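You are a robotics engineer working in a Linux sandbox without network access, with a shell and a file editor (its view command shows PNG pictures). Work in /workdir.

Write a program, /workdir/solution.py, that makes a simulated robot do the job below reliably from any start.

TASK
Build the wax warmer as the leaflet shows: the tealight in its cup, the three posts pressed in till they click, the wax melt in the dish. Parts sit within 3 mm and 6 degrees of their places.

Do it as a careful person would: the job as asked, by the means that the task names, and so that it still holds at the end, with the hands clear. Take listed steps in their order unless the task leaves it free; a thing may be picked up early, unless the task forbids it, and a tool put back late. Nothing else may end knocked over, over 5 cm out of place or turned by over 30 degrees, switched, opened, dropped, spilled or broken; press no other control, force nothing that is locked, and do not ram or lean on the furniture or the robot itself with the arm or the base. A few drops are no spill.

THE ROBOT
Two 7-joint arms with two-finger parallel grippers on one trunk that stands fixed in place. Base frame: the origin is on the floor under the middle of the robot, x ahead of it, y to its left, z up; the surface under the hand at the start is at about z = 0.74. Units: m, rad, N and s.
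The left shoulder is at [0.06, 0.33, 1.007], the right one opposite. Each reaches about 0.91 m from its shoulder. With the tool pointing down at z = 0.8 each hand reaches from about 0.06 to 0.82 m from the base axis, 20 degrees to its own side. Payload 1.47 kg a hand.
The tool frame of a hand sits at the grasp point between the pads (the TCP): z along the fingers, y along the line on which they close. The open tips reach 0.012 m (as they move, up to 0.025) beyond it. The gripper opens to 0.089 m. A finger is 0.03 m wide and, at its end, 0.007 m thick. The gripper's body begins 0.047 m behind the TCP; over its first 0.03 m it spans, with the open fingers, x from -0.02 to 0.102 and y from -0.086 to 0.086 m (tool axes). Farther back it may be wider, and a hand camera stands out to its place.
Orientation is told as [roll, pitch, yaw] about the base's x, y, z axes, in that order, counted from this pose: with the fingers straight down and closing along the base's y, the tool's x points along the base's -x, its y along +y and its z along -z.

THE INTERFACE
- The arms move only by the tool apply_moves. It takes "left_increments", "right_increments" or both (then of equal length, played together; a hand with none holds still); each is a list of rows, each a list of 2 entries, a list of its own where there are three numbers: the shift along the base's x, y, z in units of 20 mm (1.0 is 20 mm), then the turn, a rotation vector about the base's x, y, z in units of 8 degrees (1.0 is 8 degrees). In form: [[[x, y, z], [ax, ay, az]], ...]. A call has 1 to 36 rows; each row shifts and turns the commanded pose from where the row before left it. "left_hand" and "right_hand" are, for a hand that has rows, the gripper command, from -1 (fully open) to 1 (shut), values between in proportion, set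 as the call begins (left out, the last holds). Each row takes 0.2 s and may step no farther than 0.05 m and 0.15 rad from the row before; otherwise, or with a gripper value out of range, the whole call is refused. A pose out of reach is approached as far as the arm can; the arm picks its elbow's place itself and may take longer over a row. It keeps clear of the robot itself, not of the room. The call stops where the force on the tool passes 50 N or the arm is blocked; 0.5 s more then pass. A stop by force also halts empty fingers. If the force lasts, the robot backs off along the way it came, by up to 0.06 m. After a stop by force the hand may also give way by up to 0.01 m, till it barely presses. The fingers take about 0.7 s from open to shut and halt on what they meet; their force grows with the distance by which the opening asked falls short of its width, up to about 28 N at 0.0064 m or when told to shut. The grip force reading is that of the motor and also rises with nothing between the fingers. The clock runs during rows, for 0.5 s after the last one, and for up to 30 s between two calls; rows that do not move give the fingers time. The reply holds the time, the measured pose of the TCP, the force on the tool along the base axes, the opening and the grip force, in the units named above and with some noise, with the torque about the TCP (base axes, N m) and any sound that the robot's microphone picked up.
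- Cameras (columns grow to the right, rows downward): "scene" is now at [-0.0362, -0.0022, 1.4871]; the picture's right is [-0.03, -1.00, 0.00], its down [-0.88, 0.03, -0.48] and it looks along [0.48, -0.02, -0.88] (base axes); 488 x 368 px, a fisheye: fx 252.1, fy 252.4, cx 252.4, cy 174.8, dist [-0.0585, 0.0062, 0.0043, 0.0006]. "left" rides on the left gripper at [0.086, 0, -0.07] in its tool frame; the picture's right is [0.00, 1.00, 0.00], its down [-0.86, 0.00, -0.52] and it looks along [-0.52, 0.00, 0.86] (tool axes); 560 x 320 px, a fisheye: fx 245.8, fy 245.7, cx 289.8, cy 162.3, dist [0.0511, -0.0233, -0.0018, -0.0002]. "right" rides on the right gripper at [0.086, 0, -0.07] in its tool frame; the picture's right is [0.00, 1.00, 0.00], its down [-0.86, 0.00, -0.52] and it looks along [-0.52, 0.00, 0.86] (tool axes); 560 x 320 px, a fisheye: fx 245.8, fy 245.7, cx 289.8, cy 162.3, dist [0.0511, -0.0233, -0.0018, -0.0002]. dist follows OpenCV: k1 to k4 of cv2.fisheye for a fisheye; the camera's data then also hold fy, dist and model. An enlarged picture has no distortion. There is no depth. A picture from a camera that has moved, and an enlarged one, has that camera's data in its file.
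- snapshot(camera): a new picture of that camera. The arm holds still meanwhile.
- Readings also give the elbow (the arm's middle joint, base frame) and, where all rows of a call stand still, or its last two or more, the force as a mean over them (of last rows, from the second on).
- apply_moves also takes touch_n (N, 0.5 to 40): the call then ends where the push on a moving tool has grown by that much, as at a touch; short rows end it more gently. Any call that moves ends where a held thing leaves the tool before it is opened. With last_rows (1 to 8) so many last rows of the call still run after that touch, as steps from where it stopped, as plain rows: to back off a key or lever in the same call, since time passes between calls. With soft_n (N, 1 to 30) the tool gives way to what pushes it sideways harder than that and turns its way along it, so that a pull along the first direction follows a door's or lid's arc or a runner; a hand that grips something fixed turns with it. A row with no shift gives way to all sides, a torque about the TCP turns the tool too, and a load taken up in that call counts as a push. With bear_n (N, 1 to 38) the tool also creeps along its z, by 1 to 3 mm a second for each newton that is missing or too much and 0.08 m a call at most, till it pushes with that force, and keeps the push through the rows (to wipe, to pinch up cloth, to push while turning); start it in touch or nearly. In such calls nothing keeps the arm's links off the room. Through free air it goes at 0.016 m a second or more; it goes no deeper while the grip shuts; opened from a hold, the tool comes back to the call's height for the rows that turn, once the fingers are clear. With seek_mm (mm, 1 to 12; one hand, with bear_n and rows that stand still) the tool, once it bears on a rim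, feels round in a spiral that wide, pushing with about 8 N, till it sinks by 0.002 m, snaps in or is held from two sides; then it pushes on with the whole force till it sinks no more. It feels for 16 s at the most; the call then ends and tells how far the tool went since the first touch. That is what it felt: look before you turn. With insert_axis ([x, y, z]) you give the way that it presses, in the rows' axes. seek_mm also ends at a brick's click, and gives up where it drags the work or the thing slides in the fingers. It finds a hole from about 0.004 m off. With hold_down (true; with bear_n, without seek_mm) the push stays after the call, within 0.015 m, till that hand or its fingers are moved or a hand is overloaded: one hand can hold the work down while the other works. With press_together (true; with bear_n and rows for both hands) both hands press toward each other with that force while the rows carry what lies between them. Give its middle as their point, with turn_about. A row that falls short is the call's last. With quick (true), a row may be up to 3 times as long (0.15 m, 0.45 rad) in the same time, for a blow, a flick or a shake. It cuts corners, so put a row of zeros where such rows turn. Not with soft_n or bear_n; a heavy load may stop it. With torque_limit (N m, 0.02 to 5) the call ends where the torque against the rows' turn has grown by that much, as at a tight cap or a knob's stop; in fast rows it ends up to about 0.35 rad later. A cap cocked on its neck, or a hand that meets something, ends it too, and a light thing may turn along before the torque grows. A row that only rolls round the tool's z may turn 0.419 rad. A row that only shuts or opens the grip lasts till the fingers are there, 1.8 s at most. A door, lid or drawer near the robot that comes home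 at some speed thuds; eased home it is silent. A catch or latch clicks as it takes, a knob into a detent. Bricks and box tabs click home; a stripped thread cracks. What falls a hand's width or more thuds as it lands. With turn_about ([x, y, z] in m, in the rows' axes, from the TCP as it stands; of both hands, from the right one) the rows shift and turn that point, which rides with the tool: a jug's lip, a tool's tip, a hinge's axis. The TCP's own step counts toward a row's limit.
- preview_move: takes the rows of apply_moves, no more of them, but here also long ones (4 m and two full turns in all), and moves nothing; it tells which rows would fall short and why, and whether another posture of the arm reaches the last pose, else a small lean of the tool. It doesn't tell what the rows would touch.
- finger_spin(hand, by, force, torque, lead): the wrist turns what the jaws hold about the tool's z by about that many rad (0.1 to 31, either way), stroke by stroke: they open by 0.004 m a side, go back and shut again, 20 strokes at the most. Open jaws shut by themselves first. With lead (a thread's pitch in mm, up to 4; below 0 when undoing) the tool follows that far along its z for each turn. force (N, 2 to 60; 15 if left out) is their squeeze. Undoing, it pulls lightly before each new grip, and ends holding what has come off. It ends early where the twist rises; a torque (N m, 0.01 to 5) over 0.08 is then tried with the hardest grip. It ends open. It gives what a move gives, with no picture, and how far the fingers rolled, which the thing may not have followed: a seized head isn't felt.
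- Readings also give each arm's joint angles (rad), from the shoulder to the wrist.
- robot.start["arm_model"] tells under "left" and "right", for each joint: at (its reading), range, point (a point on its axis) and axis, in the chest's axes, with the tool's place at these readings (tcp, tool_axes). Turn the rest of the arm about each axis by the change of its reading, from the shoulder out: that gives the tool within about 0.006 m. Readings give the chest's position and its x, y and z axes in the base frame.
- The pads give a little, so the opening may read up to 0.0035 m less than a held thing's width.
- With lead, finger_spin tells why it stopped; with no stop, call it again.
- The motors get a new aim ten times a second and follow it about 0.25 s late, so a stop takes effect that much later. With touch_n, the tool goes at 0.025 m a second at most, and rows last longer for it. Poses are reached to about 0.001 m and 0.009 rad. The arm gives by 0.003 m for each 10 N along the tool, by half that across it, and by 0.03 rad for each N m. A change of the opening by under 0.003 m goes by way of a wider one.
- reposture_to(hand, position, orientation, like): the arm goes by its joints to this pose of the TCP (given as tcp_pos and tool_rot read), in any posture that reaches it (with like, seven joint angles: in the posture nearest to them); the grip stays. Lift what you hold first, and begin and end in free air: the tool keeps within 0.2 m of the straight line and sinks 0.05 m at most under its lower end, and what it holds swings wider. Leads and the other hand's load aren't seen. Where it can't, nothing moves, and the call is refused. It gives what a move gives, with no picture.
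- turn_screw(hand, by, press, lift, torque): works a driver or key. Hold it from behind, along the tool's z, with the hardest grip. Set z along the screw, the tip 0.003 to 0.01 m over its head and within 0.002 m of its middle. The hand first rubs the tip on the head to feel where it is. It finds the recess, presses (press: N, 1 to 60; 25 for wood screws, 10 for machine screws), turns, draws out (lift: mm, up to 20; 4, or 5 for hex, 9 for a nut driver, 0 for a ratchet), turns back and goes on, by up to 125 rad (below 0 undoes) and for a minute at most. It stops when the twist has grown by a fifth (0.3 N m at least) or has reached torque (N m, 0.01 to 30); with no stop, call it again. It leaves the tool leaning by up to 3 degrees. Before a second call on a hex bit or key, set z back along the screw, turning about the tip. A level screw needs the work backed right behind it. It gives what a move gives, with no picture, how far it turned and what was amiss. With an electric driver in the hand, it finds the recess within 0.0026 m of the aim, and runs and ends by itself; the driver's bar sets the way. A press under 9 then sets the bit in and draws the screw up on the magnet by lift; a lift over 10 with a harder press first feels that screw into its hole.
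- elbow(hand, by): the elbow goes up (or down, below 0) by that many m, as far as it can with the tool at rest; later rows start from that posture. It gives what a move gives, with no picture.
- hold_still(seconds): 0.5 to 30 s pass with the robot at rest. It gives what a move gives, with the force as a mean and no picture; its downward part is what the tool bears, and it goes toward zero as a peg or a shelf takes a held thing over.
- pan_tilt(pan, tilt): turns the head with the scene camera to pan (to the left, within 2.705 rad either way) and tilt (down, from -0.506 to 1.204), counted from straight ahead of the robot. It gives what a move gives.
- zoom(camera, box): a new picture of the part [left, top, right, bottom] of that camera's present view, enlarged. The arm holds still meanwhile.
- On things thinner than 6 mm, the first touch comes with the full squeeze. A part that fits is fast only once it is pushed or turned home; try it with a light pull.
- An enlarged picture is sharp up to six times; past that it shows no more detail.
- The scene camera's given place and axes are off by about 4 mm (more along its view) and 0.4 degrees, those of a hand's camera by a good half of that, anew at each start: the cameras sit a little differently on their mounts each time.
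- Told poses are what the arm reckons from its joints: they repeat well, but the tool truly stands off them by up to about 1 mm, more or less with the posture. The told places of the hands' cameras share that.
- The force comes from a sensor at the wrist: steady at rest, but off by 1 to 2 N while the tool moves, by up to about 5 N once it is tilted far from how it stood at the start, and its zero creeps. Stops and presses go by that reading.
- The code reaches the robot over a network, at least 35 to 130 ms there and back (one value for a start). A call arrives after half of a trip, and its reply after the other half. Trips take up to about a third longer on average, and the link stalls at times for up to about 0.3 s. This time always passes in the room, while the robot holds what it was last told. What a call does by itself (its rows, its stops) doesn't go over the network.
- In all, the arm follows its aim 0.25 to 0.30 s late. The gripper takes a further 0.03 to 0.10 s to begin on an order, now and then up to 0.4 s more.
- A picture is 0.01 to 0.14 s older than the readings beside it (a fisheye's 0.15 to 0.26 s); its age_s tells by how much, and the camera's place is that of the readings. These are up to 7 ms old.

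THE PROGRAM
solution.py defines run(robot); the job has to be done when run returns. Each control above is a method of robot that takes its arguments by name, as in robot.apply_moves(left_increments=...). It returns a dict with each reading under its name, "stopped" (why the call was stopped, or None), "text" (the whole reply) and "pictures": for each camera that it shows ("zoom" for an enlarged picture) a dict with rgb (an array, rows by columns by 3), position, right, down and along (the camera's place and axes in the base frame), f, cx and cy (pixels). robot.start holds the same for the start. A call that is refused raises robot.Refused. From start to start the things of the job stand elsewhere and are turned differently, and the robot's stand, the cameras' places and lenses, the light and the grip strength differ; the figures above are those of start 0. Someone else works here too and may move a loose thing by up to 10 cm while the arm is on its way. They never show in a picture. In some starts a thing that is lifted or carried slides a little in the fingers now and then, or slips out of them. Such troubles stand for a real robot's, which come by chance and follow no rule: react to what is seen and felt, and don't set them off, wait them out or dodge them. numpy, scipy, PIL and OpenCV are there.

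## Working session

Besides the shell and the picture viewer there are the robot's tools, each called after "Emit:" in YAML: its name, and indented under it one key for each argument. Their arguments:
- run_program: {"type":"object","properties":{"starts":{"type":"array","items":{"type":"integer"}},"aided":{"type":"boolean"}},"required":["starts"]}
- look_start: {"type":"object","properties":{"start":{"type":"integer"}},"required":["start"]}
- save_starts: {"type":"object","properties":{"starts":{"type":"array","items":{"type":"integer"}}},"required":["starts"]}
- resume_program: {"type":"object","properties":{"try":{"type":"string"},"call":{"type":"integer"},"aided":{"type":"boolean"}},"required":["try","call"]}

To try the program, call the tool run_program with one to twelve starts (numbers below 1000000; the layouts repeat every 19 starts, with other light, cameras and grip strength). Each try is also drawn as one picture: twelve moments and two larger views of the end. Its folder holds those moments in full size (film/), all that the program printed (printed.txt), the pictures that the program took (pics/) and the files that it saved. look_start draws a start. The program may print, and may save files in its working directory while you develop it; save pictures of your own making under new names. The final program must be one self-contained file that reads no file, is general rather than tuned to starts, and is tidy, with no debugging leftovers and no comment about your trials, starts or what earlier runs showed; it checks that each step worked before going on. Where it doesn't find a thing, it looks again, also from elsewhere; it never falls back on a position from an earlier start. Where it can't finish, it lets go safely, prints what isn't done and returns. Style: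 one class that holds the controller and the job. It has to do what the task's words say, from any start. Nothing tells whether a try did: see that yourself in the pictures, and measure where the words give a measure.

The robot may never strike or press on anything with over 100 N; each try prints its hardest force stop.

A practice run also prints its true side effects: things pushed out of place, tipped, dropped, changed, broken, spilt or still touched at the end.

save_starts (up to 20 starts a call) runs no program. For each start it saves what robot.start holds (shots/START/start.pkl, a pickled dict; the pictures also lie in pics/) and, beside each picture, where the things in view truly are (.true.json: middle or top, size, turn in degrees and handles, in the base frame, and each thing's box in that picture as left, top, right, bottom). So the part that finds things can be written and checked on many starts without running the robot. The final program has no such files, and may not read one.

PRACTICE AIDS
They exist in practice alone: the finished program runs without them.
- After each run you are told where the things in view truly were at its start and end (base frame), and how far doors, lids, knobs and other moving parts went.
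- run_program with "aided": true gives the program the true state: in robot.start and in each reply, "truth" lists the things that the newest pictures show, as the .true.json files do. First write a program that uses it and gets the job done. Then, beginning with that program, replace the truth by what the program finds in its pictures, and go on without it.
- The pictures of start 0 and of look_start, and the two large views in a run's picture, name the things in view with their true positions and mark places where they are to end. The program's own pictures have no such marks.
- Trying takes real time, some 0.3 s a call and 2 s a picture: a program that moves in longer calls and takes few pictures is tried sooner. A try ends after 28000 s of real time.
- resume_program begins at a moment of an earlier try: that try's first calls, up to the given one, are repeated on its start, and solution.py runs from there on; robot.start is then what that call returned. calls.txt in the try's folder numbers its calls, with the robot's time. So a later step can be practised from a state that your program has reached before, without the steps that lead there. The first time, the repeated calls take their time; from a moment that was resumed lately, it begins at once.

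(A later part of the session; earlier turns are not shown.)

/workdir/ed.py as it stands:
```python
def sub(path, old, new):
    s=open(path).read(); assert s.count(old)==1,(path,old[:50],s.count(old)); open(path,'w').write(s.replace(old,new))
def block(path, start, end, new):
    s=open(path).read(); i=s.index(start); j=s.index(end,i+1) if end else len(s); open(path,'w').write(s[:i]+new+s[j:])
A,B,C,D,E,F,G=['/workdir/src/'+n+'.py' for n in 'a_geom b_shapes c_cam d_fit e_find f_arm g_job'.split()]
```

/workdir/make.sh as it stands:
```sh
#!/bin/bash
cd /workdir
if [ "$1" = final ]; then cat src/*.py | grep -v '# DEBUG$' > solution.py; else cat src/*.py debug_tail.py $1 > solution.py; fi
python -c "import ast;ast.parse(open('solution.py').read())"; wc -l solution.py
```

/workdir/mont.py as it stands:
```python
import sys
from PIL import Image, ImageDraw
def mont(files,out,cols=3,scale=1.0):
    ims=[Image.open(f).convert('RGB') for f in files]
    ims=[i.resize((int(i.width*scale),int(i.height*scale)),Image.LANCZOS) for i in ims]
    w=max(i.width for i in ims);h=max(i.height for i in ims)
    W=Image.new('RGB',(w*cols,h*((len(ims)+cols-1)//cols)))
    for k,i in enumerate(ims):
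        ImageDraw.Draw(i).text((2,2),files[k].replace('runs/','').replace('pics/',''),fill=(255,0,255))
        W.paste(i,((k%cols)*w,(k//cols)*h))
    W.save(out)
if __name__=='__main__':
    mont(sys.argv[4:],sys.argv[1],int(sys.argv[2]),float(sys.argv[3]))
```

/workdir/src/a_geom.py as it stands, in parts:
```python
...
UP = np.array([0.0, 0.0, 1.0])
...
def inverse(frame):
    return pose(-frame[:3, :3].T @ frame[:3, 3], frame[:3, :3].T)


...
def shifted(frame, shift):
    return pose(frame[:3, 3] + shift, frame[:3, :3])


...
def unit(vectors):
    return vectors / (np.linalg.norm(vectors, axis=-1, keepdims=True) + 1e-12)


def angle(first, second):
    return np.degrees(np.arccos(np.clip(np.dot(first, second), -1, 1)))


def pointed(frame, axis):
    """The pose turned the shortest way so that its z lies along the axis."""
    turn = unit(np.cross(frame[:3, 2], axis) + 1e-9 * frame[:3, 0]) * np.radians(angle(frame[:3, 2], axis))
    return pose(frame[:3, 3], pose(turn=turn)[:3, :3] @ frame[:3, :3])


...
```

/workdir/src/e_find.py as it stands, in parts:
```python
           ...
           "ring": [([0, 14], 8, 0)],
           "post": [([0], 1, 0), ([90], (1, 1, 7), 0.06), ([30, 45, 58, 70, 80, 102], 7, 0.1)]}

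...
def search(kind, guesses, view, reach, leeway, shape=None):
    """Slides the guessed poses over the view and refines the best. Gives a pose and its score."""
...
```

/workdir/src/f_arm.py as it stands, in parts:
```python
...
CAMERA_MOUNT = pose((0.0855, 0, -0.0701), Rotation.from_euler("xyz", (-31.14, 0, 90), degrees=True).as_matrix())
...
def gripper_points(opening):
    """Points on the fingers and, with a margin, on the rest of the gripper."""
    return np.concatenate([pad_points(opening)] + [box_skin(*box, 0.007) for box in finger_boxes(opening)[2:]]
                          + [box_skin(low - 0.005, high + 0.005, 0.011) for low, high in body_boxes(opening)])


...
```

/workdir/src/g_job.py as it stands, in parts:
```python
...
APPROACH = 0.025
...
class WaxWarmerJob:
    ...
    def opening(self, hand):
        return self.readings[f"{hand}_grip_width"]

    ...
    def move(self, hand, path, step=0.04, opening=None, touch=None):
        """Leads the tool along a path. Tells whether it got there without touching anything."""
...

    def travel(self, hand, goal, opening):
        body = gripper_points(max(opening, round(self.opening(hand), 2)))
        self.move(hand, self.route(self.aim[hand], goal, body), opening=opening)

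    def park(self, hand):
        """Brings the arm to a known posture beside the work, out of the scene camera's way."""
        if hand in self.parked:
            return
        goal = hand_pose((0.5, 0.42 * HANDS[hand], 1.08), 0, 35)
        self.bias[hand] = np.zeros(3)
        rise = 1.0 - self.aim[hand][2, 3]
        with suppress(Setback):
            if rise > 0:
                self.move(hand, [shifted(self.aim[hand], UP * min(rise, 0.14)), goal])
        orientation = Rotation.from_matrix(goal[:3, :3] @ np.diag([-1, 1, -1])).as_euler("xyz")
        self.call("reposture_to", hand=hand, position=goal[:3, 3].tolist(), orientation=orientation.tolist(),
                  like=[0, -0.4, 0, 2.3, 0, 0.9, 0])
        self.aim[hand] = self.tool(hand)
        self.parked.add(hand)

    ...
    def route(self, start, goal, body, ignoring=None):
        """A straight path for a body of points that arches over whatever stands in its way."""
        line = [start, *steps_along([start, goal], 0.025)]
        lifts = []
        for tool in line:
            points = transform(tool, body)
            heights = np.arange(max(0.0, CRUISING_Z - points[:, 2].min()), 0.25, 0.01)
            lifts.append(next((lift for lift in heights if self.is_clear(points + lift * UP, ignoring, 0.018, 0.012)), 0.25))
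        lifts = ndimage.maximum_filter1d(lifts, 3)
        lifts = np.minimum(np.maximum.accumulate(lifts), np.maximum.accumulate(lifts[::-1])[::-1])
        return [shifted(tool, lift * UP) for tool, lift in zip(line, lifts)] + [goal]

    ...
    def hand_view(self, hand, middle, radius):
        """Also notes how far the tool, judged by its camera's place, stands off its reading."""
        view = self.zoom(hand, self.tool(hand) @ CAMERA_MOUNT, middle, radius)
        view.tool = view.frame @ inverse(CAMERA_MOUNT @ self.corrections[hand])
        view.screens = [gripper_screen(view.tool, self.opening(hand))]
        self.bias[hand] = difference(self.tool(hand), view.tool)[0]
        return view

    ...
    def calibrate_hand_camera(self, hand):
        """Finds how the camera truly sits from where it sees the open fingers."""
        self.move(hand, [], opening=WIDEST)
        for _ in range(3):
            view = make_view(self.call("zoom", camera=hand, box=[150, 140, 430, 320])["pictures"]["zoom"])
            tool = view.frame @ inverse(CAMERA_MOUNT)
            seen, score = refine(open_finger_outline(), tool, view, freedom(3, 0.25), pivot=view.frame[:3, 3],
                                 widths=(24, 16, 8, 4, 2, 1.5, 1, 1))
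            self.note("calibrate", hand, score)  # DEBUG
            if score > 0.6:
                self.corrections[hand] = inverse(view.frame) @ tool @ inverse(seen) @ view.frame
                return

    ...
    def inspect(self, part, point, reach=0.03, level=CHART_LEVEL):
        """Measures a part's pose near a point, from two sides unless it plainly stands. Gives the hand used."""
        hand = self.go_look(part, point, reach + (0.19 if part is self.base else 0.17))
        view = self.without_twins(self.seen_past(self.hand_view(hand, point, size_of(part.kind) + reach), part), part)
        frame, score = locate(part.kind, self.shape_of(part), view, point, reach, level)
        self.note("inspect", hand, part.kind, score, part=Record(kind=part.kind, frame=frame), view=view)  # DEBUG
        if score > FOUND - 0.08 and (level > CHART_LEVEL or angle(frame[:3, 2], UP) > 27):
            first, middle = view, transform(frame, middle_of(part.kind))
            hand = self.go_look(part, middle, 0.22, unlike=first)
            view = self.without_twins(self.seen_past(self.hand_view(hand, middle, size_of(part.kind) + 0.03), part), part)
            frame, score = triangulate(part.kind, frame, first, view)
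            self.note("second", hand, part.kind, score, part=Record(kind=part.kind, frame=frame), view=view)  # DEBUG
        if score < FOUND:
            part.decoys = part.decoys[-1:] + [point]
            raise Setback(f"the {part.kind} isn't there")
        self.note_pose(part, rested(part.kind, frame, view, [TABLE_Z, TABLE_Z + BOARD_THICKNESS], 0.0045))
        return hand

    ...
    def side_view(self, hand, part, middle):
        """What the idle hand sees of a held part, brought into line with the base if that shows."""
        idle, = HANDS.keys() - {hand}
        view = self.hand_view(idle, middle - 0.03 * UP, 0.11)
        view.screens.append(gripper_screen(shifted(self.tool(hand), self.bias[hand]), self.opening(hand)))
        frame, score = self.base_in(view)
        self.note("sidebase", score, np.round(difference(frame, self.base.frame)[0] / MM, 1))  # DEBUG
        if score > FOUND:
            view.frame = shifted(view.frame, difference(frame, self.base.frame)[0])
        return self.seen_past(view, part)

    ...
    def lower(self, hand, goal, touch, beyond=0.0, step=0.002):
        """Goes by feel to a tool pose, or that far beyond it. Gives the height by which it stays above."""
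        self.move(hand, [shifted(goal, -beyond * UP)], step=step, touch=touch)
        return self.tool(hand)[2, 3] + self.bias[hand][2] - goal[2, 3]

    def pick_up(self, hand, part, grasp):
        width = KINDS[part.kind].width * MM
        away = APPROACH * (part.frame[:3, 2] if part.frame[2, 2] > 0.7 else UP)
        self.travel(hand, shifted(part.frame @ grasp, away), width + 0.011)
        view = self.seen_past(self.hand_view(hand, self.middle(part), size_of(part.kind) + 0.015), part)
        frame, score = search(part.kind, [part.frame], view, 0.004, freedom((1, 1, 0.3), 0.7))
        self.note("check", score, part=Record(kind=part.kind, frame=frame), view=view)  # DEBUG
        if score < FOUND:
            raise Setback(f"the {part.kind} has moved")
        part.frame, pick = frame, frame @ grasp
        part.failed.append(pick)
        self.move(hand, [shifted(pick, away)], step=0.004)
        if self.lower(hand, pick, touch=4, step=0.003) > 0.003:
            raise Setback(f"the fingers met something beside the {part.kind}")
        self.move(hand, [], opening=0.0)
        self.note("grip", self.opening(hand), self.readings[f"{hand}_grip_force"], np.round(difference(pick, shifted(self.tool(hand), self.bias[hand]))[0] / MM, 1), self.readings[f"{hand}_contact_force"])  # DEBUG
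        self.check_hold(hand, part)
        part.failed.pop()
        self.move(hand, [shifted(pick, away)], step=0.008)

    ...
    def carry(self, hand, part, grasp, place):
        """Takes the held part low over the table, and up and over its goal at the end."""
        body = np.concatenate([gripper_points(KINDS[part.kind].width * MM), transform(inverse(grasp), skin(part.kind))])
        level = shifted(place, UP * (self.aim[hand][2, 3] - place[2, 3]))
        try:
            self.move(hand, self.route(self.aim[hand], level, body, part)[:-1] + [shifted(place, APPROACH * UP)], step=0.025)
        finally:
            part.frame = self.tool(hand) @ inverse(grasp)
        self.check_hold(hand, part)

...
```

```bash
cd /workdir && head -18 runs/018_start18/log.txt | cut -c1-120
```

```text
5s c3 calibrate left 0.91
9s c6 calibrate right 0.91
15s c11 spot base 0.63 | err [6.4 2.7 0.1] tilt 0.0 0 yaw -0.1
19s c13 inspect right base 0.75 | err [-0.1 -1.2 -0.2] tilt 0.1 0 yaw -0.0 v001
39s c19 spot cup 0.38 | err [-12.2   0.7  16.5] tilt 101.1 21
42s c19 spot tealight 0.7 | err [-1.5 -3.1  0.8] tilt 1.7 0
43s c19 spot post 0.6 | err [ 0.7  0.  -0.5] tilt 0.5 0
44s c19 spot post 0.62 | err [-0.2  0.8 -0.4] tilt 0.8 0
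45s c19 spot post 0.59 | err [ 0.1  0.4 -0.4] tilt 0.9 0
48s c19 spot ring 0.7 | err [-2.3 -2.1  0.1] tilt 0.2 0 yaw -0.3
50s c19 spot dish 0.62 | err [-2.4 -3.4  0.6] tilt 1.8 0
52s c19 spot melt 0.81 | err [-0.5 -3.2  0.3] tilt 0.7 0 yaw -8.3
68s c25 inspect right cup 0.74 | err [ 0.1 -0.4 -0.1] tilt 21.0 21 v002
69s c25 plan right True 19 3.8 lean 17 15 cost 0.0
73s c27 check 0.74 | err [-0.1 -0.2 -0.2] tilt 20.7 21 v003
75s c29 grip 0.0459 27.4 [-0.5  0.4  0.9]
81s c32 held 0.76 0.76 [-0.2 -0.4 -1.1] [-0.6 -0.7 -0. ] [-0.2 -0.5 -1.1] [-0.7 -0.7 -0.1] | err [-0.5 -0.5 -0.6] tilt 1
83s c33 base 0.67 | err [ 0.  -0.6 -0.2] tilt 0.1 0 yaw 0.0 v005
```

Emit:
run_program:
  starts: [4,7,1,3]
  aided: true

```text
start 4: the program ran to its end; ended at 505 s after 262 calls; force stops 0; side effects: none; picture: runs/019_start4/film.png
truly, at the start (base frame, m): warmer base middle [0.742, -0.137, 0.76], turned 1.0 degrees; amber candle cup middle [0.559, -0.314, 0.753], turned -81.0 degrees; white tealight middle [0.527, -0.15, 0.752], turned 159.0 degrees; three-armed ring middle [0.591, 0.017, 0.754], turned -17.0 degrees; melt dish middle [0.568, -0.45, 0.753], turned -105.0 degrees; flower wax melt middle [0.683, -0.457, 0.749], turned 67.0 degrees; brass post middle [0.737, 0.165, 0.794], turned 90.0 degrees; brass post middle [0.737, 0.105, 0.794], turned 90.0 degrees; brass post middle [0.737, 0.045, 0.794], turned 90.0 degrees; dish board middle [0.675, -0.335, 0.744], turned -90.0 degrees; teal t-shirt middle [0.673, 0.434, 0.79], its own corners (two of the hem, then the upper outer ends) [[0.772, 0.391, 0.746], [0.74, 0.41, 0.745], [0.77, 0.474, 0.775], [0.77, 0.459, 0.748]], the middle of its top edge [0.615, 0.456, 0.822], 12% lying open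; washing basket middle [0.67, 0.44, 0.782], turned -90.0 degrees
truly, at the end (base frame, m): warmer base middle [0.742, -0.137, 0.76], turned 1.0 degrees; amber candle cup middle [0.743, -0.137, 0.773], turned -5.0 degrees; white tealight middle [0.742, -0.137, 0.782], turned 142.0 degrees; three-armed ring middle [0.657, -0.027, 0.754], turned -47.0 degrees; melt dish middle [0.568, -0.45, 0.753], turned -105.0 degrees; flower wax melt middle [0.683, -0.457, 0.749], turned 67.0 degrees; brass post middle [0.741, -0.093, 0.812], turned 91.0 degrees; brass post middle [0.78, -0.158, 0.812], turned 76.0 degrees; brass post middle [0.78, 0.005, 0.768], turned 132.0 degrees; teal t-shirt middle [0.673, 0.434, 0.79], its own corners (two of the hem, then the upper outer ends) [[0.772, 0.391, 0.746], [0.74, 0.41, 0.745], [0.77, 0.474, 0.775], [0.77, 0.459, 0.748]], the middle of its top edge [0.615, 0.456, 0.822], 12% lying open; washing basket middle [0.67, 0.44, 0.782], turned -90.0 degrees; dish board middle [0.675, -0.335, 0.744], turned -90.0 degrees
Setback: the post has moved
Setback: the post has moved
Setback: the post has moved
Setback: the post has moved
Setback: the post has moved
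Setback: the post has moved
Setback: the post doesn't go in
Not done: not in place are post, ring, dish, melt

start 7: the program ran to its end; ended at 430 s after 239 calls; force stops 0; side effects: none; picture: runs/019_start7/film.png
truly, at the start (base frame, m): warmer base middle [0.572, 0.077, 0.76], turned -97.0 degrees; amber candle cup middle [0.557, -0.094, 0.756], turned -76.0 degrees; white tealight middle [0.528, -0.224, 0.761], turned 46.0 degrees; three-armed ring middle [0.385, 0.19, 0.745], turned 77.0 degrees; melt dish middle [0.396, -0.051, 0.752], turned 149.0 degrees; flower wax melt middle [0.439, -0.132, 0.749], turned 44.0 degrees; brass post middle [0.637, 0.365, 0.794], turned 90.0 degrees; brass post middle [0.637, 0.305, 0.794], turned 90.0 degrees; brass post middle [0.637, 0.245, 0.794], turned 90.0 degrees; teal t-shirt middle [0.573, 0.634, 0.79], its own corners (two of the hem, then the upper outer ends) [[0.673, 0.591, 0.746], [0.64, 0.609, 0.745], [0.67, 0.674, 0.775], [0.67, 0.659, 0.748]], the middle of its top edge [0.515, 0.656, 0.822], 12% lying open; washing basket middle [0.57, 0.64, 0.782], turned -90.0 degrees; dish board middle [0.575, -0.135, 0.744], turned -90.0 degrees
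truly, at the end (base frame, m): warmer base middle [0.572, 0.077, 0.76], turned -96.0 degrees; amber candle cup middle [0.572, 0.076, 0.773], turned -67.0 degrees; white tealight middle [0.572, 0.076, 0.782], turned 72.0 degrees; three-armed ring middle [0.567, 0.087, 0.849], turned 24.0 degrees; melt dish middle [0.573, 0.077, 0.859], turned 173.0 degrees; flower wax melt middle [0.572, 0.076, 0.867], turned 54.0 degrees; brass post middle [0.554, 0.117, 0.812], turned 68.0 degrees; brass post middle [0.546, 0.041, 0.812], turned 54.0 degrees; brass post middle [0.615, 0.072, 0.812], turned 83.0 degrees; folded teal t-shirt middle [0.629, -0.479, 0.769], turned -89.0 degrees; folded teal t-shirt middle [0.646, -0.474, 0.749], turned -91.0 degrees; post board middle [0.575, 0.305, 0.754], turned -90.0 degrees; teal t-shirt middle [0.573, 0.634, 0.79], its own corners (two of the hem, then the upper outer ends) [[0.673, 0.591, 0.746], [0.64, 0.609, 0.745], [0.67, 0.674, 0.775], [0.67, 0.659, 0.748]], the middle of its top edge [0.515, 0.656, 0.822], 12% lying open; washing basket middle [0.57, 0.64, 0.782], turned -90.0 degrees; dish board middle [0.575, -0.135, 0.744], turned -90.0 degrees
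Setback: the ring has moved
The wax warmer is built.

start 1: the program ran to its end; ended at 405 s after 230 calls; force stops 0; side effects: none; picture: runs/019_start1/film.png
truly, at the start (base frame, m): warmer base middle [0.563, -0.018, 0.76], turned 57.0 degrees; amber candle cup middle [0.597, -0.157, 0.756], turned -135.0 degrees; white tealight middle [0.72, -0.347, 0.757], turned 46.0 degrees; three-armed ring middle [0.574, 0.192, 0.754], turned -61.0 degrees; melt dish middle [0.422, -0.228, 0.752], turned -124.0 degrees; flower wax melt middle [0.577, -0.324, 0.758], turned -24.0 degrees; brass post middle [0.687, 0.265, 0.794], turned 90.0 degrees; brass post middle [0.687, 0.205, 0.794], turned 90.0 degrees; brass post middle [0.687, 0.145, 0.794], turned 90.0 degrees; post board middle [0.625, 0.205, 0.754], turned -90.0 degrees; dish board middle [0.625, -0.235, 0.744], turned -90.0 degrees
truly, at the end (base frame, m): warmer base middle [0.563, -0.018, 0.76], turned 57.0 degrees; amber candle cup middle [0.563, -0.018, 0.773], turned -107.0 degrees; white tealight middle [0.563, -0.018, 0.782], turned 120.0 degrees; three-armed ring middle [0.573, -0.013, 0.849], turned -63.0 degrees; melt dish middle [0.563, -0.018, 0.859], turned -112.0 degrees; flower wax melt middle [0.564, -0.017, 0.867], turned -4.0 degrees; brass post middle [0.526, 0.006, 0.812], turned 57.0 degrees; brass post middle [0.602, 0.002, 0.812], turned 72.0 degrees; brass post middle [0.56, -0.062, 0.812], turned 72.0 degrees; teal t-shirt middle [0.623, 0.534, 0.79], its own corners (two of the hem, then the upper outer ends) [[0.722, 0.491, 0.746], [0.69, 0.51, 0.745], [0.72, 0.574, 0.775], [0.72, 0.559, 0.748]], the middle of its top edge [0.564, 0.556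, 0.822], 12% lying open; washing basket middle [0.62, 0.54, 0.782], turned -90.0 degrees; folded teal t-shirt middle [0.679, -0.579, 0.769], turned -89.0 degrees; dish board middle [0.625, -0.235, 0.744], turned -90.0 degrees; folded teal t-shirt middle [0.696, -0.574, 0.749], turned -91.0 degrees; post board middle [0.625, 0.205, 0.754], turned -90.0 degrees
The wax warmer is built.

start 3: the program ran to its end; ended at 421 s after 233 calls; force stops 0; side effects: none; picture: runs/019_start3/film.png
truly, at the start (base frame, m): warmer base middle [0.621, 0.005, 0.76], turned -98.0 degrees; amber candle cup middle [0.464, -0.068, 0.747], turned -118.0 degrees; white tealight middle [0.603, -0.116, 0.752], turned -108.0 degrees; three-armed ring middle [0.517, 0.185, 0.752], turned 32.0 degrees; melt dish middle [0.704, -0.319, 0.761], turned -57.0 degrees; flower wax melt middle [0.684, -0.233, 0.758], turned -168.0 degrees; brass post middle [0.687, 0.265, 0.794], turned 90.0 degrees; brass post middle [0.687, 0.205, 0.794], turned 90.0 degrees; brass post middle [0.687, 0.145, 0.794], turned 90.0 degrees; dish board middle [0.64, -0.246, 0.744], turned -92.0 degrees; teal t-shirt middle [0.623, 0.534, 0.79], its own corners (two of the hem, then the upper outer ends) [[0.722, 0.491, 0.746], [0.69, 0.51, 0.745], [0.72, 0.574, 0.775], [0.72, 0.559, 0.748]], the middle of its top edge [0.564, 0.556, 0.822], 12% lying open; washing basket middle [0.62, 0.54, 0.782], turned -90.0 degrees
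truly, at the end (base frame, m): warmer base middle [0.621, 0.005, 0.76], turned -98.0 degrees; amber candle cup middle [0.621, 0.005, 0.773], turned -111.0 degrees; white tealight middle [0.622, 0.005, 0.782], turned -70.0 degrees; three-armed ring middle [0.615, -0.004, 0.849], turned 142.0 degrees; melt dish middle [0.622, 0.005, 0.859], turned -20.0 degrees; flower wax melt middle [0.622, 0.005, 0.867], turned -144.0 degrees; brass post middle [0.594, -0.03, 0.812], turned 52.0 degrees; brass post middle [0.605, 0.046, 0.812], turned 81.0 degrees; brass post middle [0.665, -0.001, 0.812], turned 67.0 degrees; teal t-shirt middle [0.623, 0.534, 0.79], its own corners (two of the hem, then the upper outer ends) [[0.722, 0.491, 0.746], [0.69, 0.51, 0.745], [0.72, 0.574, 0.775], [0.72, 0.559, 0.748]], the middle of its top edge [0.564, 0.556, 0.822], 12% lying open; washing basket middle [0.62, 0.54, 0.782], turned -90.0 degrees; folded teal t-shirt middle [0.679, -0.579, 0.769], turned -89.0 degrees; dish board middle [0.64, -0.246, 0.744], turned -92.0 degrees; folded teal t-shirt middle [0.696, -0.574, 0.749], turned -91.0 degrees; post board middle [0.625, 0.205, 0.754], turned -90.0 degrees
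The wax warmer is built.
```

```bash
cd /workdir; cat > brief.sh <<'S'
#!/bin/bash
for d in "$@"; do echo "== $d $(tail -1 $d/log.txt | cut -d' ' -f1,2)"; python - $d <<'P'
import sys,re
for l in open(sys.argv[1]+'/log.txt'):
    w=l.split()
    if len(w)<3 or not re.match(r'c\d+',w[1]): print(l.rstrip()[:170]); continue
    m=re.search(r'err \[(.*?)\] tilt (\S+) (\S+)',l); bad=False
    if m and w[2] not in('spot','side'): e=[abs(float(x)) for x in m[1].split()]; bad=max(e)>2.6 or abs(float(m[2])-float(m[3]))>3
    if m and w[2]=='spot': bad=max(abs(float(x)) for x in m[1].split())>15
    if w[2]=='spot' and float(w[4])<0.45: bad=True
    y=re.search(r'yaw (\S+)',l)
    if y and w[2] not in('spot','side') and abs(float(y[1]))>6: bad=True
    if w[2]=='down': bad=abs(float(w[7]))>2
    if w[2]=='plan': bad=w[4]=='False' or float(w[6])>5
    if w[2]=='heard': bad='snap' not in l
    if w[2] in('base','check','seated','sidebase') and float(w[3])<0.42: bad=True
    if w[2]=='calibrate': bad=float(w[4])<0.8
    if w[2]=='held':
        s=re.search(r'\[(.*?)\]',l); bad|=max(abs(float(x)) for x in s[1].split())>2.5
    if bad or w[2] not in('spot','down','plan','heard','base','check','seated','calibrate','inspect','held','grip','side','sidebase'): print(re.sub(' +',' ',l.strip())[:170])
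P
done
S
./brief.sh runs/019_*
```

```text
== runs/019_start1 525s c230
192s c87 down post gap 0 short 9.3 [-0.4, 0.1, -0.7]
261s c115 down post gap 0 short 9.5 [-0.1, 0.0, -0.3]
525s c230 VERDICT OK cu 0.0,-0,0 te 0.0,0,0 ri 0.2,0,0 di 0.0,0,0 me 1.4,0,0 po 0.1,0,0 po -0.2,0,0 po 0.1,0,0 t 405.3
== runs/019_start3 551s c233
273s c116 down post gap 0 short 10.1 [0.2, 0.0, -0.5]
277s c117 down post gap 0 short 10.1 [0.1, -0.1, -0.7]
331s c143 down post gap 0 short 9.6 [0.1, 0.0, -0.3]
551s c233 VERDICT OK cu 0.0,-0,0 te 1.0,0,0 ri -0.2,0,0 di 1.0,0,0 me 1.0,0,0 po 0.2,0,0 po 0.0,0,0 po 0.4,0,0 t 420.5
== runs/019_start4 663s c262
308s c130 check 0.14 | err [-10.4 6.8 -1.5] tilt 0.8 8 v031
312s c132 SETBACK the post has moved
330s c140 inspect right post 0.49 | err [-2.5 1.3 -3.8] tilt 0.8 6 v032
334s c142 check 0.11 | err [-9.6 5.5 -1.4] tilt 1.3 7 v033
338s c144 SETBACK the post has moved
362s c152 inspect right post 0.47 | err [ 6.4 -3.3 -2.7] tilt 0.8 7 v034
368s c154 check 0.16 | err [-9.4 7.9 -1.4] tilt 0.6 8 v035
374s c156 SETBACK the post has moved
408s c166 check 0.13 | err [-8.8 5.7 -1.5] tilt 1.1 8 v037
413s c168 SETBACK the post has moved
433s c176 inspect right post 0.53 | err [ 6.2 -3.8 -6.9] tilt 0.8 6 v038
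440s c178 check 0.11 | err [ -9.2 0.9 -10.4] tilt 0.3 8 v039
445s c180 SETBACK the post has moved
478s c190 check 0.2 | err [-8.9 6.7 -1.5] tilt 1.2 8 v041
481s c192 SETBACK the post has moved
504s c200 inspect right post 0.57 | err [ 2.8 -0.5 -3.7] tilt 5.0 6 v042
504s c200 plan right True 1 5.9 lean 38 40 cost 0.0
525s c210 held 0.38+0.46 0.57+0.16 0.40+0.56 [ 0.6 2.7 -10.5] | err [ -0.3 -1.1 -11.7] tilt 1.1 3 v045
539s c214 held 0.33+0.13 0.50+0.30 0.40+0.47 [-3.1 -0.3 3.2] | err [-2.1 -0.2 -8.8] tilt 1.7 3 v048
551s c216 down post gap 0 short 5.7 [-0.4, -0.4, 0.7]
553s c217 down post gap 0 short 5.7 [-0.4, 0.0, 0.9]
554s c218 down post gap 0 short 5.7 [-0.4, -0.2, 1.1]
564s c222 held 0.44+0.46 0.30+0.23 0.28+0.52 [ 2. -0.4 0.5] | err [ 0.1 -0.6 -7.3] tilt 0.4 2 v051
571s c224 down post gap 0 short 3.6 [-1.0, 0.9, 2.1]
573s c225 down post gap 0 short -6.2 [1.0, 3.2, 1.6]
583s c229 held 0.30+0.46 0.45+0.44 0.19+0.43 [-5.3 -1.8 -3. ] | err [ -2.5 -2. -10.6] tilt 3.6 2 v054
594s c233 held 0.25+0.37 0.54+0.40 0.29+0.53 [ 0.5 -0.1 10.8] | err [-1.7 -2.2 -0.4] tilt 0.7 4 v057
614s c239 down post gap 0 short 13.1 [0.0, -0.4, 1.1]
629s c243 held 0.61+0.36 0.55+0.34 0.23+0.46 [-0.1 0.5 0.2] | err [-2.1 0.3 0.4] tilt 5.1 2 v062
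633s c245 down False gap 0.0 short 21.2 [0.1, -0.1, 0.5]
639s c248 held 0.57+0.30 0.61+0.29 0.24+0.47 [-0. -0.4 0.1] | err [-2.2 0.1 0.1] tilt 4.6 1 v064
643s c250 down False gap 0.0 short 20.3 [-0.8, -0.1, -0.2]
652s c255 down False gap 0.0 short 21.2 [0.2, -0.1, 0.1]
657s c259 SETBACK the post doesn't go in
663s c262 VERDICT FAIL cu 1.0,-0,0 te 0.0,0,0 ri 128.0,-95,13 di 358.1,-106,3 me 325.4,-118,0 po 0.0,0,0 po -0.6,0,0 po 103.0,-44,112 t 505.2
== runs/019_start7 557s c239
270s c116 down post gap 0 short 9.8 [0.1, 0.4, -0.4]
335s c147 seated 0.67 [-0.8 0.7 -1.1] 0.2 | err [-2.7 1.4 -1.6] tilt 0.4 0 v036
360s c157 check 0.024349361581875513 | err [ 72.5 -53.1 0.7] tilt 1.0 0 yaw -4.6 v038
363s c159 SETBACK the ring has moved
557s c239 VERDICT OK cu 1.0,-0,0 te 1.0,0,0 ri 0.2,0,0 di 1.0,0,0 me 1.0,0,0 po -0.1,0,0 po 0.4,0,0 po -0.7,0,0 t 429.4
```

```bash
cd /workdir && sed -n '/c121/,/c133/p' runs/019_start4/log.txt | sed -E 's/ +/ /g' | cut -c1-150; d=runs/019_start4; python mont.py pics/m.png 4 0.6 $d/v030* $d/v031* $d/v042* $d/v043* $d/v045* $d/v046* $d/v048* $d/v049* $d/v026* $d/v027* $d/v005* $d/v006*
```

```text
(no output)
```

View /workdir/pics/m.png

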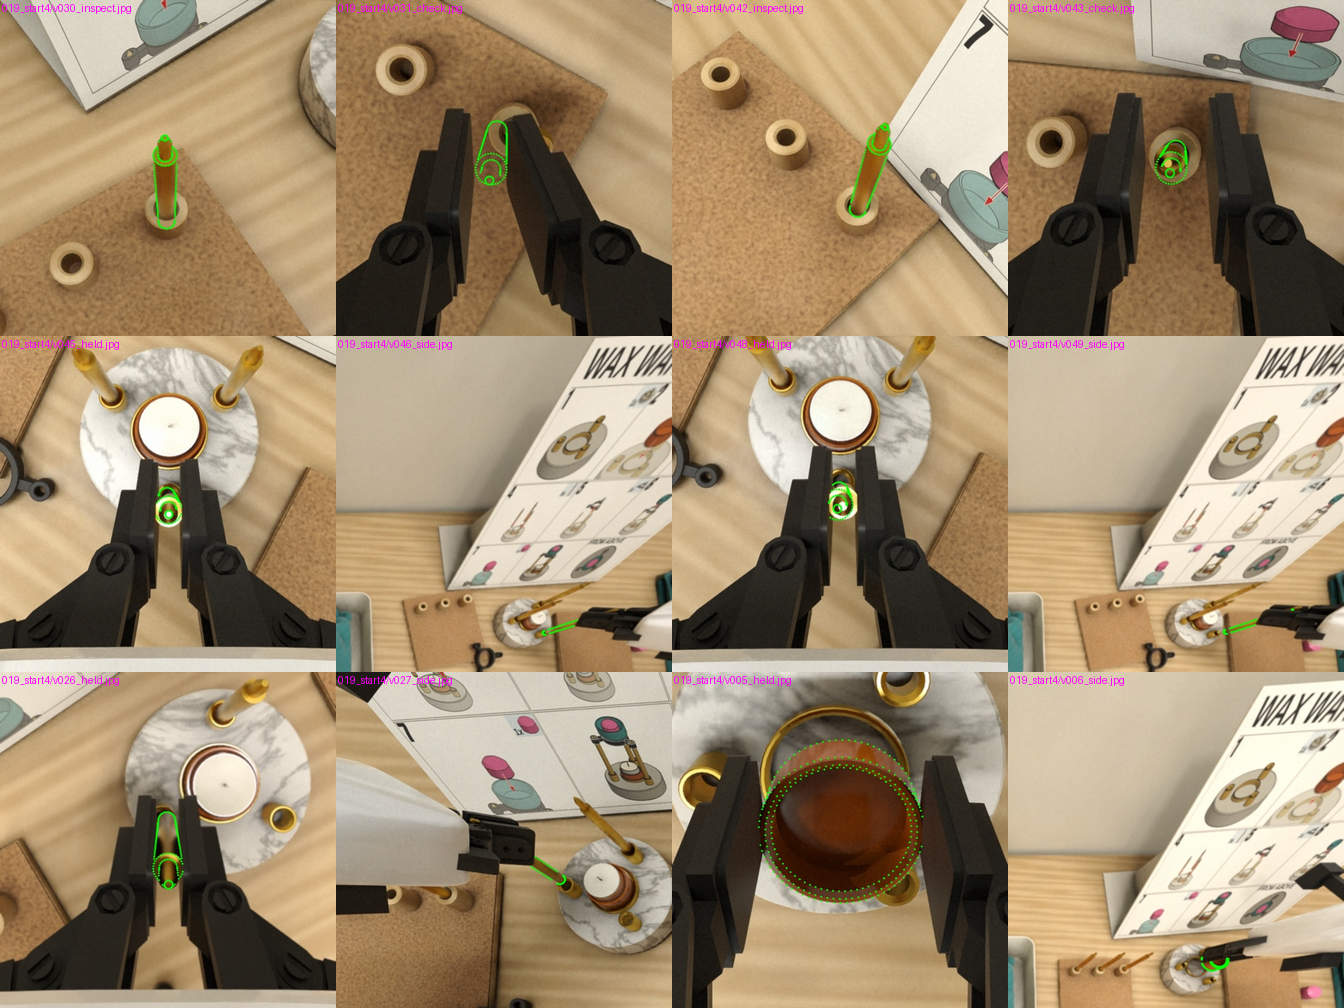

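```bash
cd /workdir && python - <<'P'
from ed import *
block(G,'    def travel(','    def park(','''    def follow(self, hand, arch, goal, step, opening=None):
        """Rises to an arch, goes along it and sinks to the goal, resting at the corners so as not to cut them."""
        if arch[0][2, 3] > self.aim[hand][2, 3] + 0.005:
            self.move(hand, arch[:1], step=0.015)
        self.move(hand, arch, step=step, opening=opening)
        if abs(arch[-1][2, 3] - goal[2, 3]) > 1e-4:
            self.move(hand, [goal], step=0.012)

    def travel(self, hand, goal, opening):
        body = gripper_points(max(opening, round(self.opening(hand), 2)))
        self.follow(hand, self.route(self.aim[hand], goal, body), goal, 0.04, opening)

''')
sub(G,'for tool, lift in zip(line, lifts)] + [goal]','for tool, lift in zip(line, lifts)]')
sub(G,'self.move(hand, self.route(self.aim[hand], level, body, part)[:-1] + [shifted(place, APPROACH * UP)], step=0.025)',
      'self.follow(hand, self.route(self.aim[hand], level, body, part), shifted(place, APPROACH * UP), 0.025)')
sub(G,'''        away = APPROACH * (part.frame[:3, 2] if part.frame[2, 2] > 0.7 else UP)
        self.travel(hand, shifted(part.frame @ grasp, away), width + 0.011)
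''','''        outward = part.frame[:3, 2] if part.frame[2, 2] > 0.85 else UP
        away = outward * (0.058 if part.kind == "post" else APPROACH)
        self.travel(hand, shifted(part.frame @ grasp, away), width + 0.011)
''')
sub(G,'self.move(hand, [shifted(pick, away)], step=0.008)','self.move(hand, [shifted(pick, APPROACH * outward)], step=0.008)')
sub(G,'''        view = self.hand_view(idle, middle - 0.03 * UP, 0.11)
''','''        camera = self.aim[idle] @ CAMERA_MOUNT
        self.parked.discard(idle)
        with suppress(Setback):
            self.move(idle, [pointed(camera, unit(middle - camera[:3, 3])) @ inverse(CAMERA_MOUNT)])
        view = self.hand_view(idle, middle - 0.025 * UP, 0.09)
''')
sub(G,'''        for _ in range(3):
            short = self.lower(hand, place, touch=7, beyond=0.006)''','''        for force in (8, 12, 15):
            short = self.lower(hand, place, touch=force, beyond=0.006)''')
sub(E,'"post": [([0], 1, 0)','"post": [([0, 5], 1.5, 0)')
sub(G,'angle(frame[:3, 2], UP) > 27):','angle(frame[:3, 2], UP) > (2.5 if part.kind == "post" else 27)):')
P
./make.sh
```

```text
1443 solution.py
```

Emit:
run_program:
  starts: [4,5,6,8,10,11]
  aided: true

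```text
start 4: the program ran to its end; ended at 492 s after 283 calls; force stops 0; side effects: none; picture: runs/020_start4/film.png
truly, at the start (base frame, m): warmer base middle [0.742, -0.137, 0.76], turned 1.0 degrees; amber candle cup middle [0.559, -0.314, 0.753], turned -81.0 degrees; white tealight middle [0.527, -0.15, 0.752], turned 159.0 degrees; three-armed ring middle [0.591, 0.017, 0.754], turned -17.0 degrees; melt dish middle [0.568, -0.45, 0.753], turned -105.0 degrees; flower wax melt middle [0.683, -0.457, 0.749], turned 67.0 degrees; brass post middle [0.737, 0.165, 0.794], turned 90.0 degrees; brass post middle [0.737, 0.105, 0.794], turned 90.0 degrees; brass post middle [0.737, 0.045, 0.794], turned 90.0 degrees; dish board middle [0.675, -0.335, 0.744], turned -90.0 degrees; teal t-shirt middle [0.673, 0.434, 0.79], its own corners (two of the hem, then the upper outer ends) [[0.772, 0.391, 0.746], [0.74, 0.41, 0.745], [0.77, 0.474, 0.775], [0.77, 0.459, 0.748]], the middle of its top edge [0.615, 0.456, 0.822], 12% lying open; washing basket middle [0.67, 0.44, 0.782], turned -90.0 degrees
truly, at the end (base frame, m): warmer base middle [0.742, -0.137, 0.76], turned 1.0 degrees; amber candle cup middle [0.742, -0.136, 0.773], turned -6.0 degrees; white tealight middle [0.743, -0.136, 0.782], turned 142.0 degrees; three-armed ring middle [0.752, -0.142, 0.849], turned -119.0 degrees; melt dish middle [0.743, -0.137, 0.859], turned -75.0 degrees; flower wax melt middle [0.742, -0.137, 0.867], turned 151.0 degrees; brass post middle [0.742, -0.093, 0.812], turned 91.0 degrees; brass post middle [0.781, -0.158, 0.812], turned 76.0 degrees; brass post middle [0.704, -0.159, 0.812], turned 75.0 degrees; teal t-shirt middle [0.673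, 0.434, 0.79], its own corners (two of the hem, then the upper outer ends) [[0.772, 0.391, 0.746], [0.74, 0.41, 0.745], [0.77, 0.474, 0.775], [0.77, 0.459, 0.748]], the middle of its top edge [0.615, 0.456, 0.822], 12% lying open; washing basket middle [0.67, 0.44, 0.782], turned -90.0 degrees; dish board middle [0.675, -0.335, 0.744], turned -90.0 degrees
Setback: the left hand fell short
The wax warmer is built.

start 5: the program ran to its end; ended at 488 s after 294 calls; force stops 0; side effects: none; picture: runs/020_start5/film.png
truly, at the start (base frame, m): warmer base middle [0.456, 0.028, 0.76], turned -24.0 degrees; amber candle cup middle [0.458, -0.278, 0.753], turned -63.0 degrees; white tealight middle [0.556, -0.214, 0.761], turned -161.0 degrees; three-armed ring middle [0.489, 0.255, 0.754], turned -17.0 degrees; melt dish middle [0.642, -0.21, 0.761], turned -100.0 degrees; flower wax melt middle [0.627, 0.037, 0.749], turned 15.0 degrees; brass post middle [0.637, 0.315, 0.794], turned 90.0 degrees; brass post middle [0.637, 0.255, 0.794], turned 90.0 degrees; brass post middle [0.637, 0.195, 0.794], turned 90.0 degrees; dish board middle [0.57, -0.197, 0.744], turned -88.0 degrees; teal t-shirt middle [0.573, 0.584, 0.79], its own corners (two of the hem, then the upper outer ends) [[0.672, 0.541, 0.746], [0.64, 0.56, 0.745], [0.67, 0.624, 0.775], [0.67, 0.609, 0.748]], the middle of its top edge [0.514, 0.606, 0.822], 12% lying open; washing basket middle [0.57, 0.59, 0.782], turned -90.0 degrees; wax warmer leaflet middle [0.803, -0.038, 0.873], turned -94.0 degrees
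truly, at the end (base frame, m): warmer base middle [0.456, 0.028, 0.76], turned -24.0 degrees; amber candle cup middle [0.456, 0.028, 0.773], turned -24.0 degrees; white tealight middle [0.456, 0.028, 0.782], turned -133.0 degrees; three-armed ring middle [0.46, 0.038, 0.849], turned -24.0 degrees; melt dish middle [0.456, 0.028, 0.859], turned -33.0 degrees; flower wax melt middle [0.456, 0.028, 0.867], turned 22.0 degrees; brass post middle [0.473, 0.068, 0.812], turned 37.0 degrees; brass post middle [0.482, -0.007, 0.812], turned 51.0 degrees; brass post middle [0.412, 0.023, 0.812], turned 68.0 degrees; teal t-shirt middle [0.573, 0.584, 0.79], its own corners (two of the hem, then the upper outer ends) [[0.672, 0.541, 0.746], [0.64, 0.56, 0.745], [0.67, 0.624, 0.775], [0.67, 0.609, 0.748]], the middle of its top edge [0.514, 0.606, 0.822], 12% lying open; folded teal t-shirt middle [0.629, -0.529, 0.769], turned -89.0 degrees; washing basket middle [0.57, 0.59, 0.782], turned -90.0 degrees; folded teal t-shirt middle [0.646, -0.524, 0.749], turned -91.0 degrees; post board middle [0.528, 0.197, 0.754], turned -116.0 degrees; dish board middle [0.57, -0.197, 0.744], turned -88.0 degrees
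The wax warmer is built.

start 6: the program ran to its end; ended at 455 s after 264 calls; force stops 0; side effects: none; picture: runs/020_start6/film.png
truly, at the start (base frame, m): warmer base middle [0.582, -0.036, 0.76], turned 106.0 degrees; amber candle cup middle [0.711, -0.236, 0.756], turned 138.0 degrees; white tealight middle [0.642, -0.397, 0.757], turned 90.0 degrees; three-armed ring middle [0.614, 0.192, 0.754], turned 174.0 degrees; melt dish middle [0.557, -0.181, 0.758], turned 135.0 degrees; flower wax melt middle [0.418, -0.191, 0.749], turned 78.0 degrees; brass post middle [0.687, 0.215, 0.794], turned 90.0 degrees; brass post middle [0.687, 0.155, 0.794], turned 90.0 degrees; brass post middle [0.687, 0.095, 0.794], turned 90.0 degrees; post board middle [0.625, 0.155, 0.754], turned -90.0 degrees; dish board middle [0.625, -0.285, 0.744], turned -90.0 degrees; teal t-shirt middle [0.623, 0.484, 0.79], its own corners (two of the hem, then the upper outer ends) [[0.722, 0.441, 0.746], [0.69, 0.46, 0.745], [0.72, 0.524, 0.775], [0.72, 0.509, 0.748]], the middle of its top edge [0.565, 0.506, 0.822], 12% lying open
truly, at the end (base frame, m): warmer base middle [0.582, -0.036, 0.76], turned 106.0 degrees; amber candle cup middle [0.582, -0.036, 0.773], turned 138.0 degrees; white tealight middle [0.582, -0.036, 0.782], turned 121.0 degrees; three-armed ring middle [0.572, -0.039, 0.849], turned 106.0 degrees; melt dish middle [0.583, -0.036, 0.859], turned 150.0 degrees; flower wax melt middle [0.583, -0.037, 0.867], turned 91.0 degrees; brass post middle [0.592, 0.007, 0.812], turned 76.0 degrees; brass post middle [0.614, -0.067, 0.812], turned 61.0 degrees; brass post middle [0.54, -0.048, 0.812], turned 61.0 degrees; teal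 t-shirt middle [0.623, 0.484, 0.79], its own corners (two of the hem, then the upper outer ends) [[0.722, 0.441, 0.746], [0.69, 0.46, 0.745], [0.72, 0.524, 0.775], [0.72, 0.509, 0.748]], the middle of its top edge [0.565, 0.506, 0.822], 12% lying open; washing basket middle [0.62, 0.49, 0.782], turned -90.0 degrees; dish board middle [0.625, -0.285, 0.744], turned -90.0 degrees; folded teal t-shirt middle [0.679, -0.629, 0.769], turned -89.0 degrees; folded teal t-shirt middle [0.696, -0.624, 0.749], turned -91.0 degrees; post board middle [0.625, 0.155, 0.754], turned -90.0 degrees
Setback: the left hand fell short
The wax warmer is built.

start 8: the program ran to its end; ended at 480 s after 275 calls; force stops 0; side effects: none; picture: runs/020_start8/film.png
truly, at the start (base frame, m): warmer base middle [0.461, 0.006, 0.76], turned -10.0 degrees; amber candle cup middle [0.643, -0.287, 0.756], turned -172.0 degrees; white tealight middle [0.557, -0.354, 0.761], turned -125.0 degrees; three-armed ring middle [0.499, 0.219, 0.75], turned 62.0 degrees; melt dish middle [0.727, -0.337, 0.761], turned -46.0 degrees; flower wax melt middle [0.67, -0.09, 0.749], turned -131.0 degrees; brass post middle [0.687, 0.265, 0.794], turned 90.0 degrees; brass post middle [0.687, 0.205, 0.794], turned 90.0 degrees; brass post middle [0.687, 0.145, 0.794], turned 90.0 degrees; teal t-shirt middle [0.623, 0.534, 0.79], its own corners (two of the hem, then the upper outer ends) [[0.722, 0.491, 0.746], [0.69, 0.51, 0.745], [0.72, 0.574, 0.775], [0.72, 0.559, 0.748]], the middle of its top edge [0.564, 0.556, 0.822], 12% lying open; washing basket middle [0.62, 0.54, 0.782], turned -90.0 degrees; dish board middle [0.626, -0.279, 0.744], turned -88.0 degrees
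truly, at the end (base frame, m): warmer base middle [0.461, 0.005, 0.76], turned -10.0 degrees; amber candle cup middle [0.461, 0.005, 0.773], turned -134.0 degrees; white tealight middle [0.461, 0.005, 0.782], turned -89.0 degrees; three-armed ring middle [0.462, 0.016, 0.849], turned -10.0 degrees; melt dish middle [0.46, 0.006, 0.859], turned -11.0 degrees; flower wax melt middle [0.461, 0.006, 0.867], turned -115.0 degrees; brass post middle [0.494, -0.023, 0.812], turned 50.0 degrees; brass post middle [0.469, 0.049, 0.812], turned 65.0 degrees; brass post middle [0.419, -0.01, 0.812], turned 65.0 degrees; teal t-shirt middle [0.623, 0.534, 0.79], its own corners (two of the hem, then the upper outer ends) [[0.722, 0.491, 0.746], [0.69, 0.51, 0.745], [0.72, 0.574, 0.775], [0.72, 0.559, 0.748]], the middle of its top edge [0.564, 0.556, 0.822], 12% lying open; washing basket middle [0.62, 0.54, 0.782], turned -90.0 degrees; dish board middle [0.626, -0.279, 0.744], turned -88.0 degrees; folded teal t-shirt middle [0.679, -0.579, 0.769], turned -89.0 degrees; folded teal t-shirt middle [0.696, -0.574, 0.749], turned -91.0 degrees; post board middle [0.625, 0.205, 0.754], turned -90.0 degrees
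The wax warmer is built.

start 10: the program ran to its end; ended at 485 s after 261 calls; force stops 0; side effects: none; picture: runs/020_start10/film.png
truly, at the start (base frame, m): warmer base middle [0.702, -0.071, 0.76], turned -17.0 degrees; amber candle cup middle [0.523, -0.046, 0.747], turned -129.0 degrees; white tealight middle [0.629, -0.302, 0.761], turned 71.0 degrees; three-armed ring middle [0.593, 0.167, 0.754], turned 178.0 degrees; melt dish middle [0.761, -0.362, 0.761], turned -80.0 degrees; flower wax melt middle [0.673, -0.417, 0.749], turned -88.0 degrees; brass post middle [0.737, 0.215, 0.794], turned 90.0 degrees; brass post middle [0.737, 0.155, 0.794], turned 90.0 degrees; brass post middle [0.737, 0.095, 0.794], turned 90.0 degrees; teal t-shirt middle [0.673, 0.484, 0.79], its own corners (two of the hem, then the upper outer ends) [[0.772, 0.441, 0.746], [0.74, 0.46, 0.745], [0.77, 0.524, 0.775], [0.77, 0.509, 0.748]], the middle of its top edge [0.615, 0.506, 0.822], 12% lying open; washing basket middle [0.67, 0.49, 0.782], turned -90.0 degrees; dish board middle [0.675, -0.285, 0.744], turned -90.0 degrees
truly, at the end (base frame, m): warmer base middle [0.702, -0.071, 0.76], turned -17.0 degrees; amber candle cup middle [0.702, -0.071, 0.773], turned -117.0 degrees; white tealight middle [0.702, -0.071, 0.782], turned 99.0 degrees; three-armed ring middle [0.692, -0.074, 0.849], turned 103.0 degrees; melt dish middle [0.702, -0.071, 0.859], turned -52.0 degrees; flower wax melt middle [0.703, -0.072, 0.867], turned -47.0 degrees; brass post middle [0.732, -0.103, 0.812], turned 87.0 degrees; brass post middle [0.715, -0.029, 0.812], turned 72.0 degrees; brass post middle [0.659, -0.081, 0.812], turned 73.0 degrees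; teal t-shirt middle [0.673, 0.484, 0.79], its own corners (two of the hem, then the upper outer ends) [[0.772, 0.441, 0.746], [0.74, 0.46, 0.745], [0.77, 0.524, 0.775], [0.77, 0.509, 0.748]], the middle of its top edge [0.615, 0.506, 0.822], 12% lying open; washing basket middle [0.67, 0.49, 0.782], turned -90.0 degrees; dish board middle [0.675, -0.285, 0.744], turned -90.0 degrees; folded teal t-shirt middle [0.729, -0.629, 0.769], turned -89.0 degrees
The wax warmer is built.

start 11: the program ran to its end; ended at 451 s after 260 calls; force stops 0; side effects: none; picture: runs/020_start11/film.png
truly, at the start (base frame, m): warmer base middle [0.615, -0.03, 0.76], turned -85.0 degrees; amber candle cup middle [0.729, -0.114, 0.747], turned 13.0 degrees; white tealight middle [0.641, -0.169, 0.761], turned -31.0 degrees; three-armed ring middle [0.485, -0.057, 0.745], turned -94.0 degrees; melt dish middle [0.667, -0.242, 0.761], turned 10.0 degrees; flower wax melt middle [0.591, -0.367, 0.749], turned -20.0 degrees; brass post middle [0.687, 0.265, 0.794], turned 90.0 degrees; brass post middle [0.687, 0.205, 0.794], turned 90.0 degrees; brass post middle [0.687, 0.145, 0.794], turned 90.0 degrees; teal t-shirt middle [0.623, 0.534, 0.79], its own corners (two of the hem, then the upper outer ends) [[0.722, 0.491, 0.746], [0.69, 0.51, 0.745], [0.72, 0.574, 0.775], [0.72, 0.559, 0.748]], the middle of its top edge [0.564, 0.556, 0.822], 12% lying open; washing basket middle [0.62, 0.54, 0.782], turned -90.0 degrees; dish board middle [0.625, -0.235, 0.744], turned -90.0 degrees
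truly, at the end (base frame, m): warmer base middle [0.615, -0.03, 0.76], turned -85.0 degrees; amber candle cup middle [0.615, -0.03, 0.773], turned 32.0 degrees; white tealight middle [0.616, -0.03, 0.782], turned -11.0 degrees; three-armed ring middle [0.626, -0.028, 0.849], turned -85.0 degrees; melt dish middle [0.616, -0.029, 0.859], turned 30.0 degrees; flower wax melt middle [0.616, -0.029, 0.867], turned 20.0 degrees; brass post middle [0.59, 0.006, 0.812], turned 64.0 degrees; brass post middle [0.659, -0.026, 0.812], turned 65.0 degrees; brass post middle [0.596, -0.07, 0.812], turned 65.0 degrees; teal t-shirt middle [0.623, 0.534, 0.79], its own corners (two of the hem, then the upper outer ends) [[0.722, 0.491, 0.746], [0.69, 0.51, 0.745], [0.72, 0.574, 0.775], [0.72, 0.559, 0.748]], the middle of its top edge [0.564, 0.556, 0.822], 12% lying open; washing basket middle [0.62, 0.54, 0.782], turned -90.0 degrees; folded teal t-shirt middle [0.679, -0.579, 0.769], turned -89.0 degrees; dish board middle [0.625, -0.235, 0.744], turned -90.0 degrees; folded teal t-shirt middle [0.696, -0.574, 0.749], turned -91.0 degrees; post board middle [0.625, 0.205, 0.754], turned -90.0 degrees
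Setback: the left hand fell short
The wax warmer is built.
```

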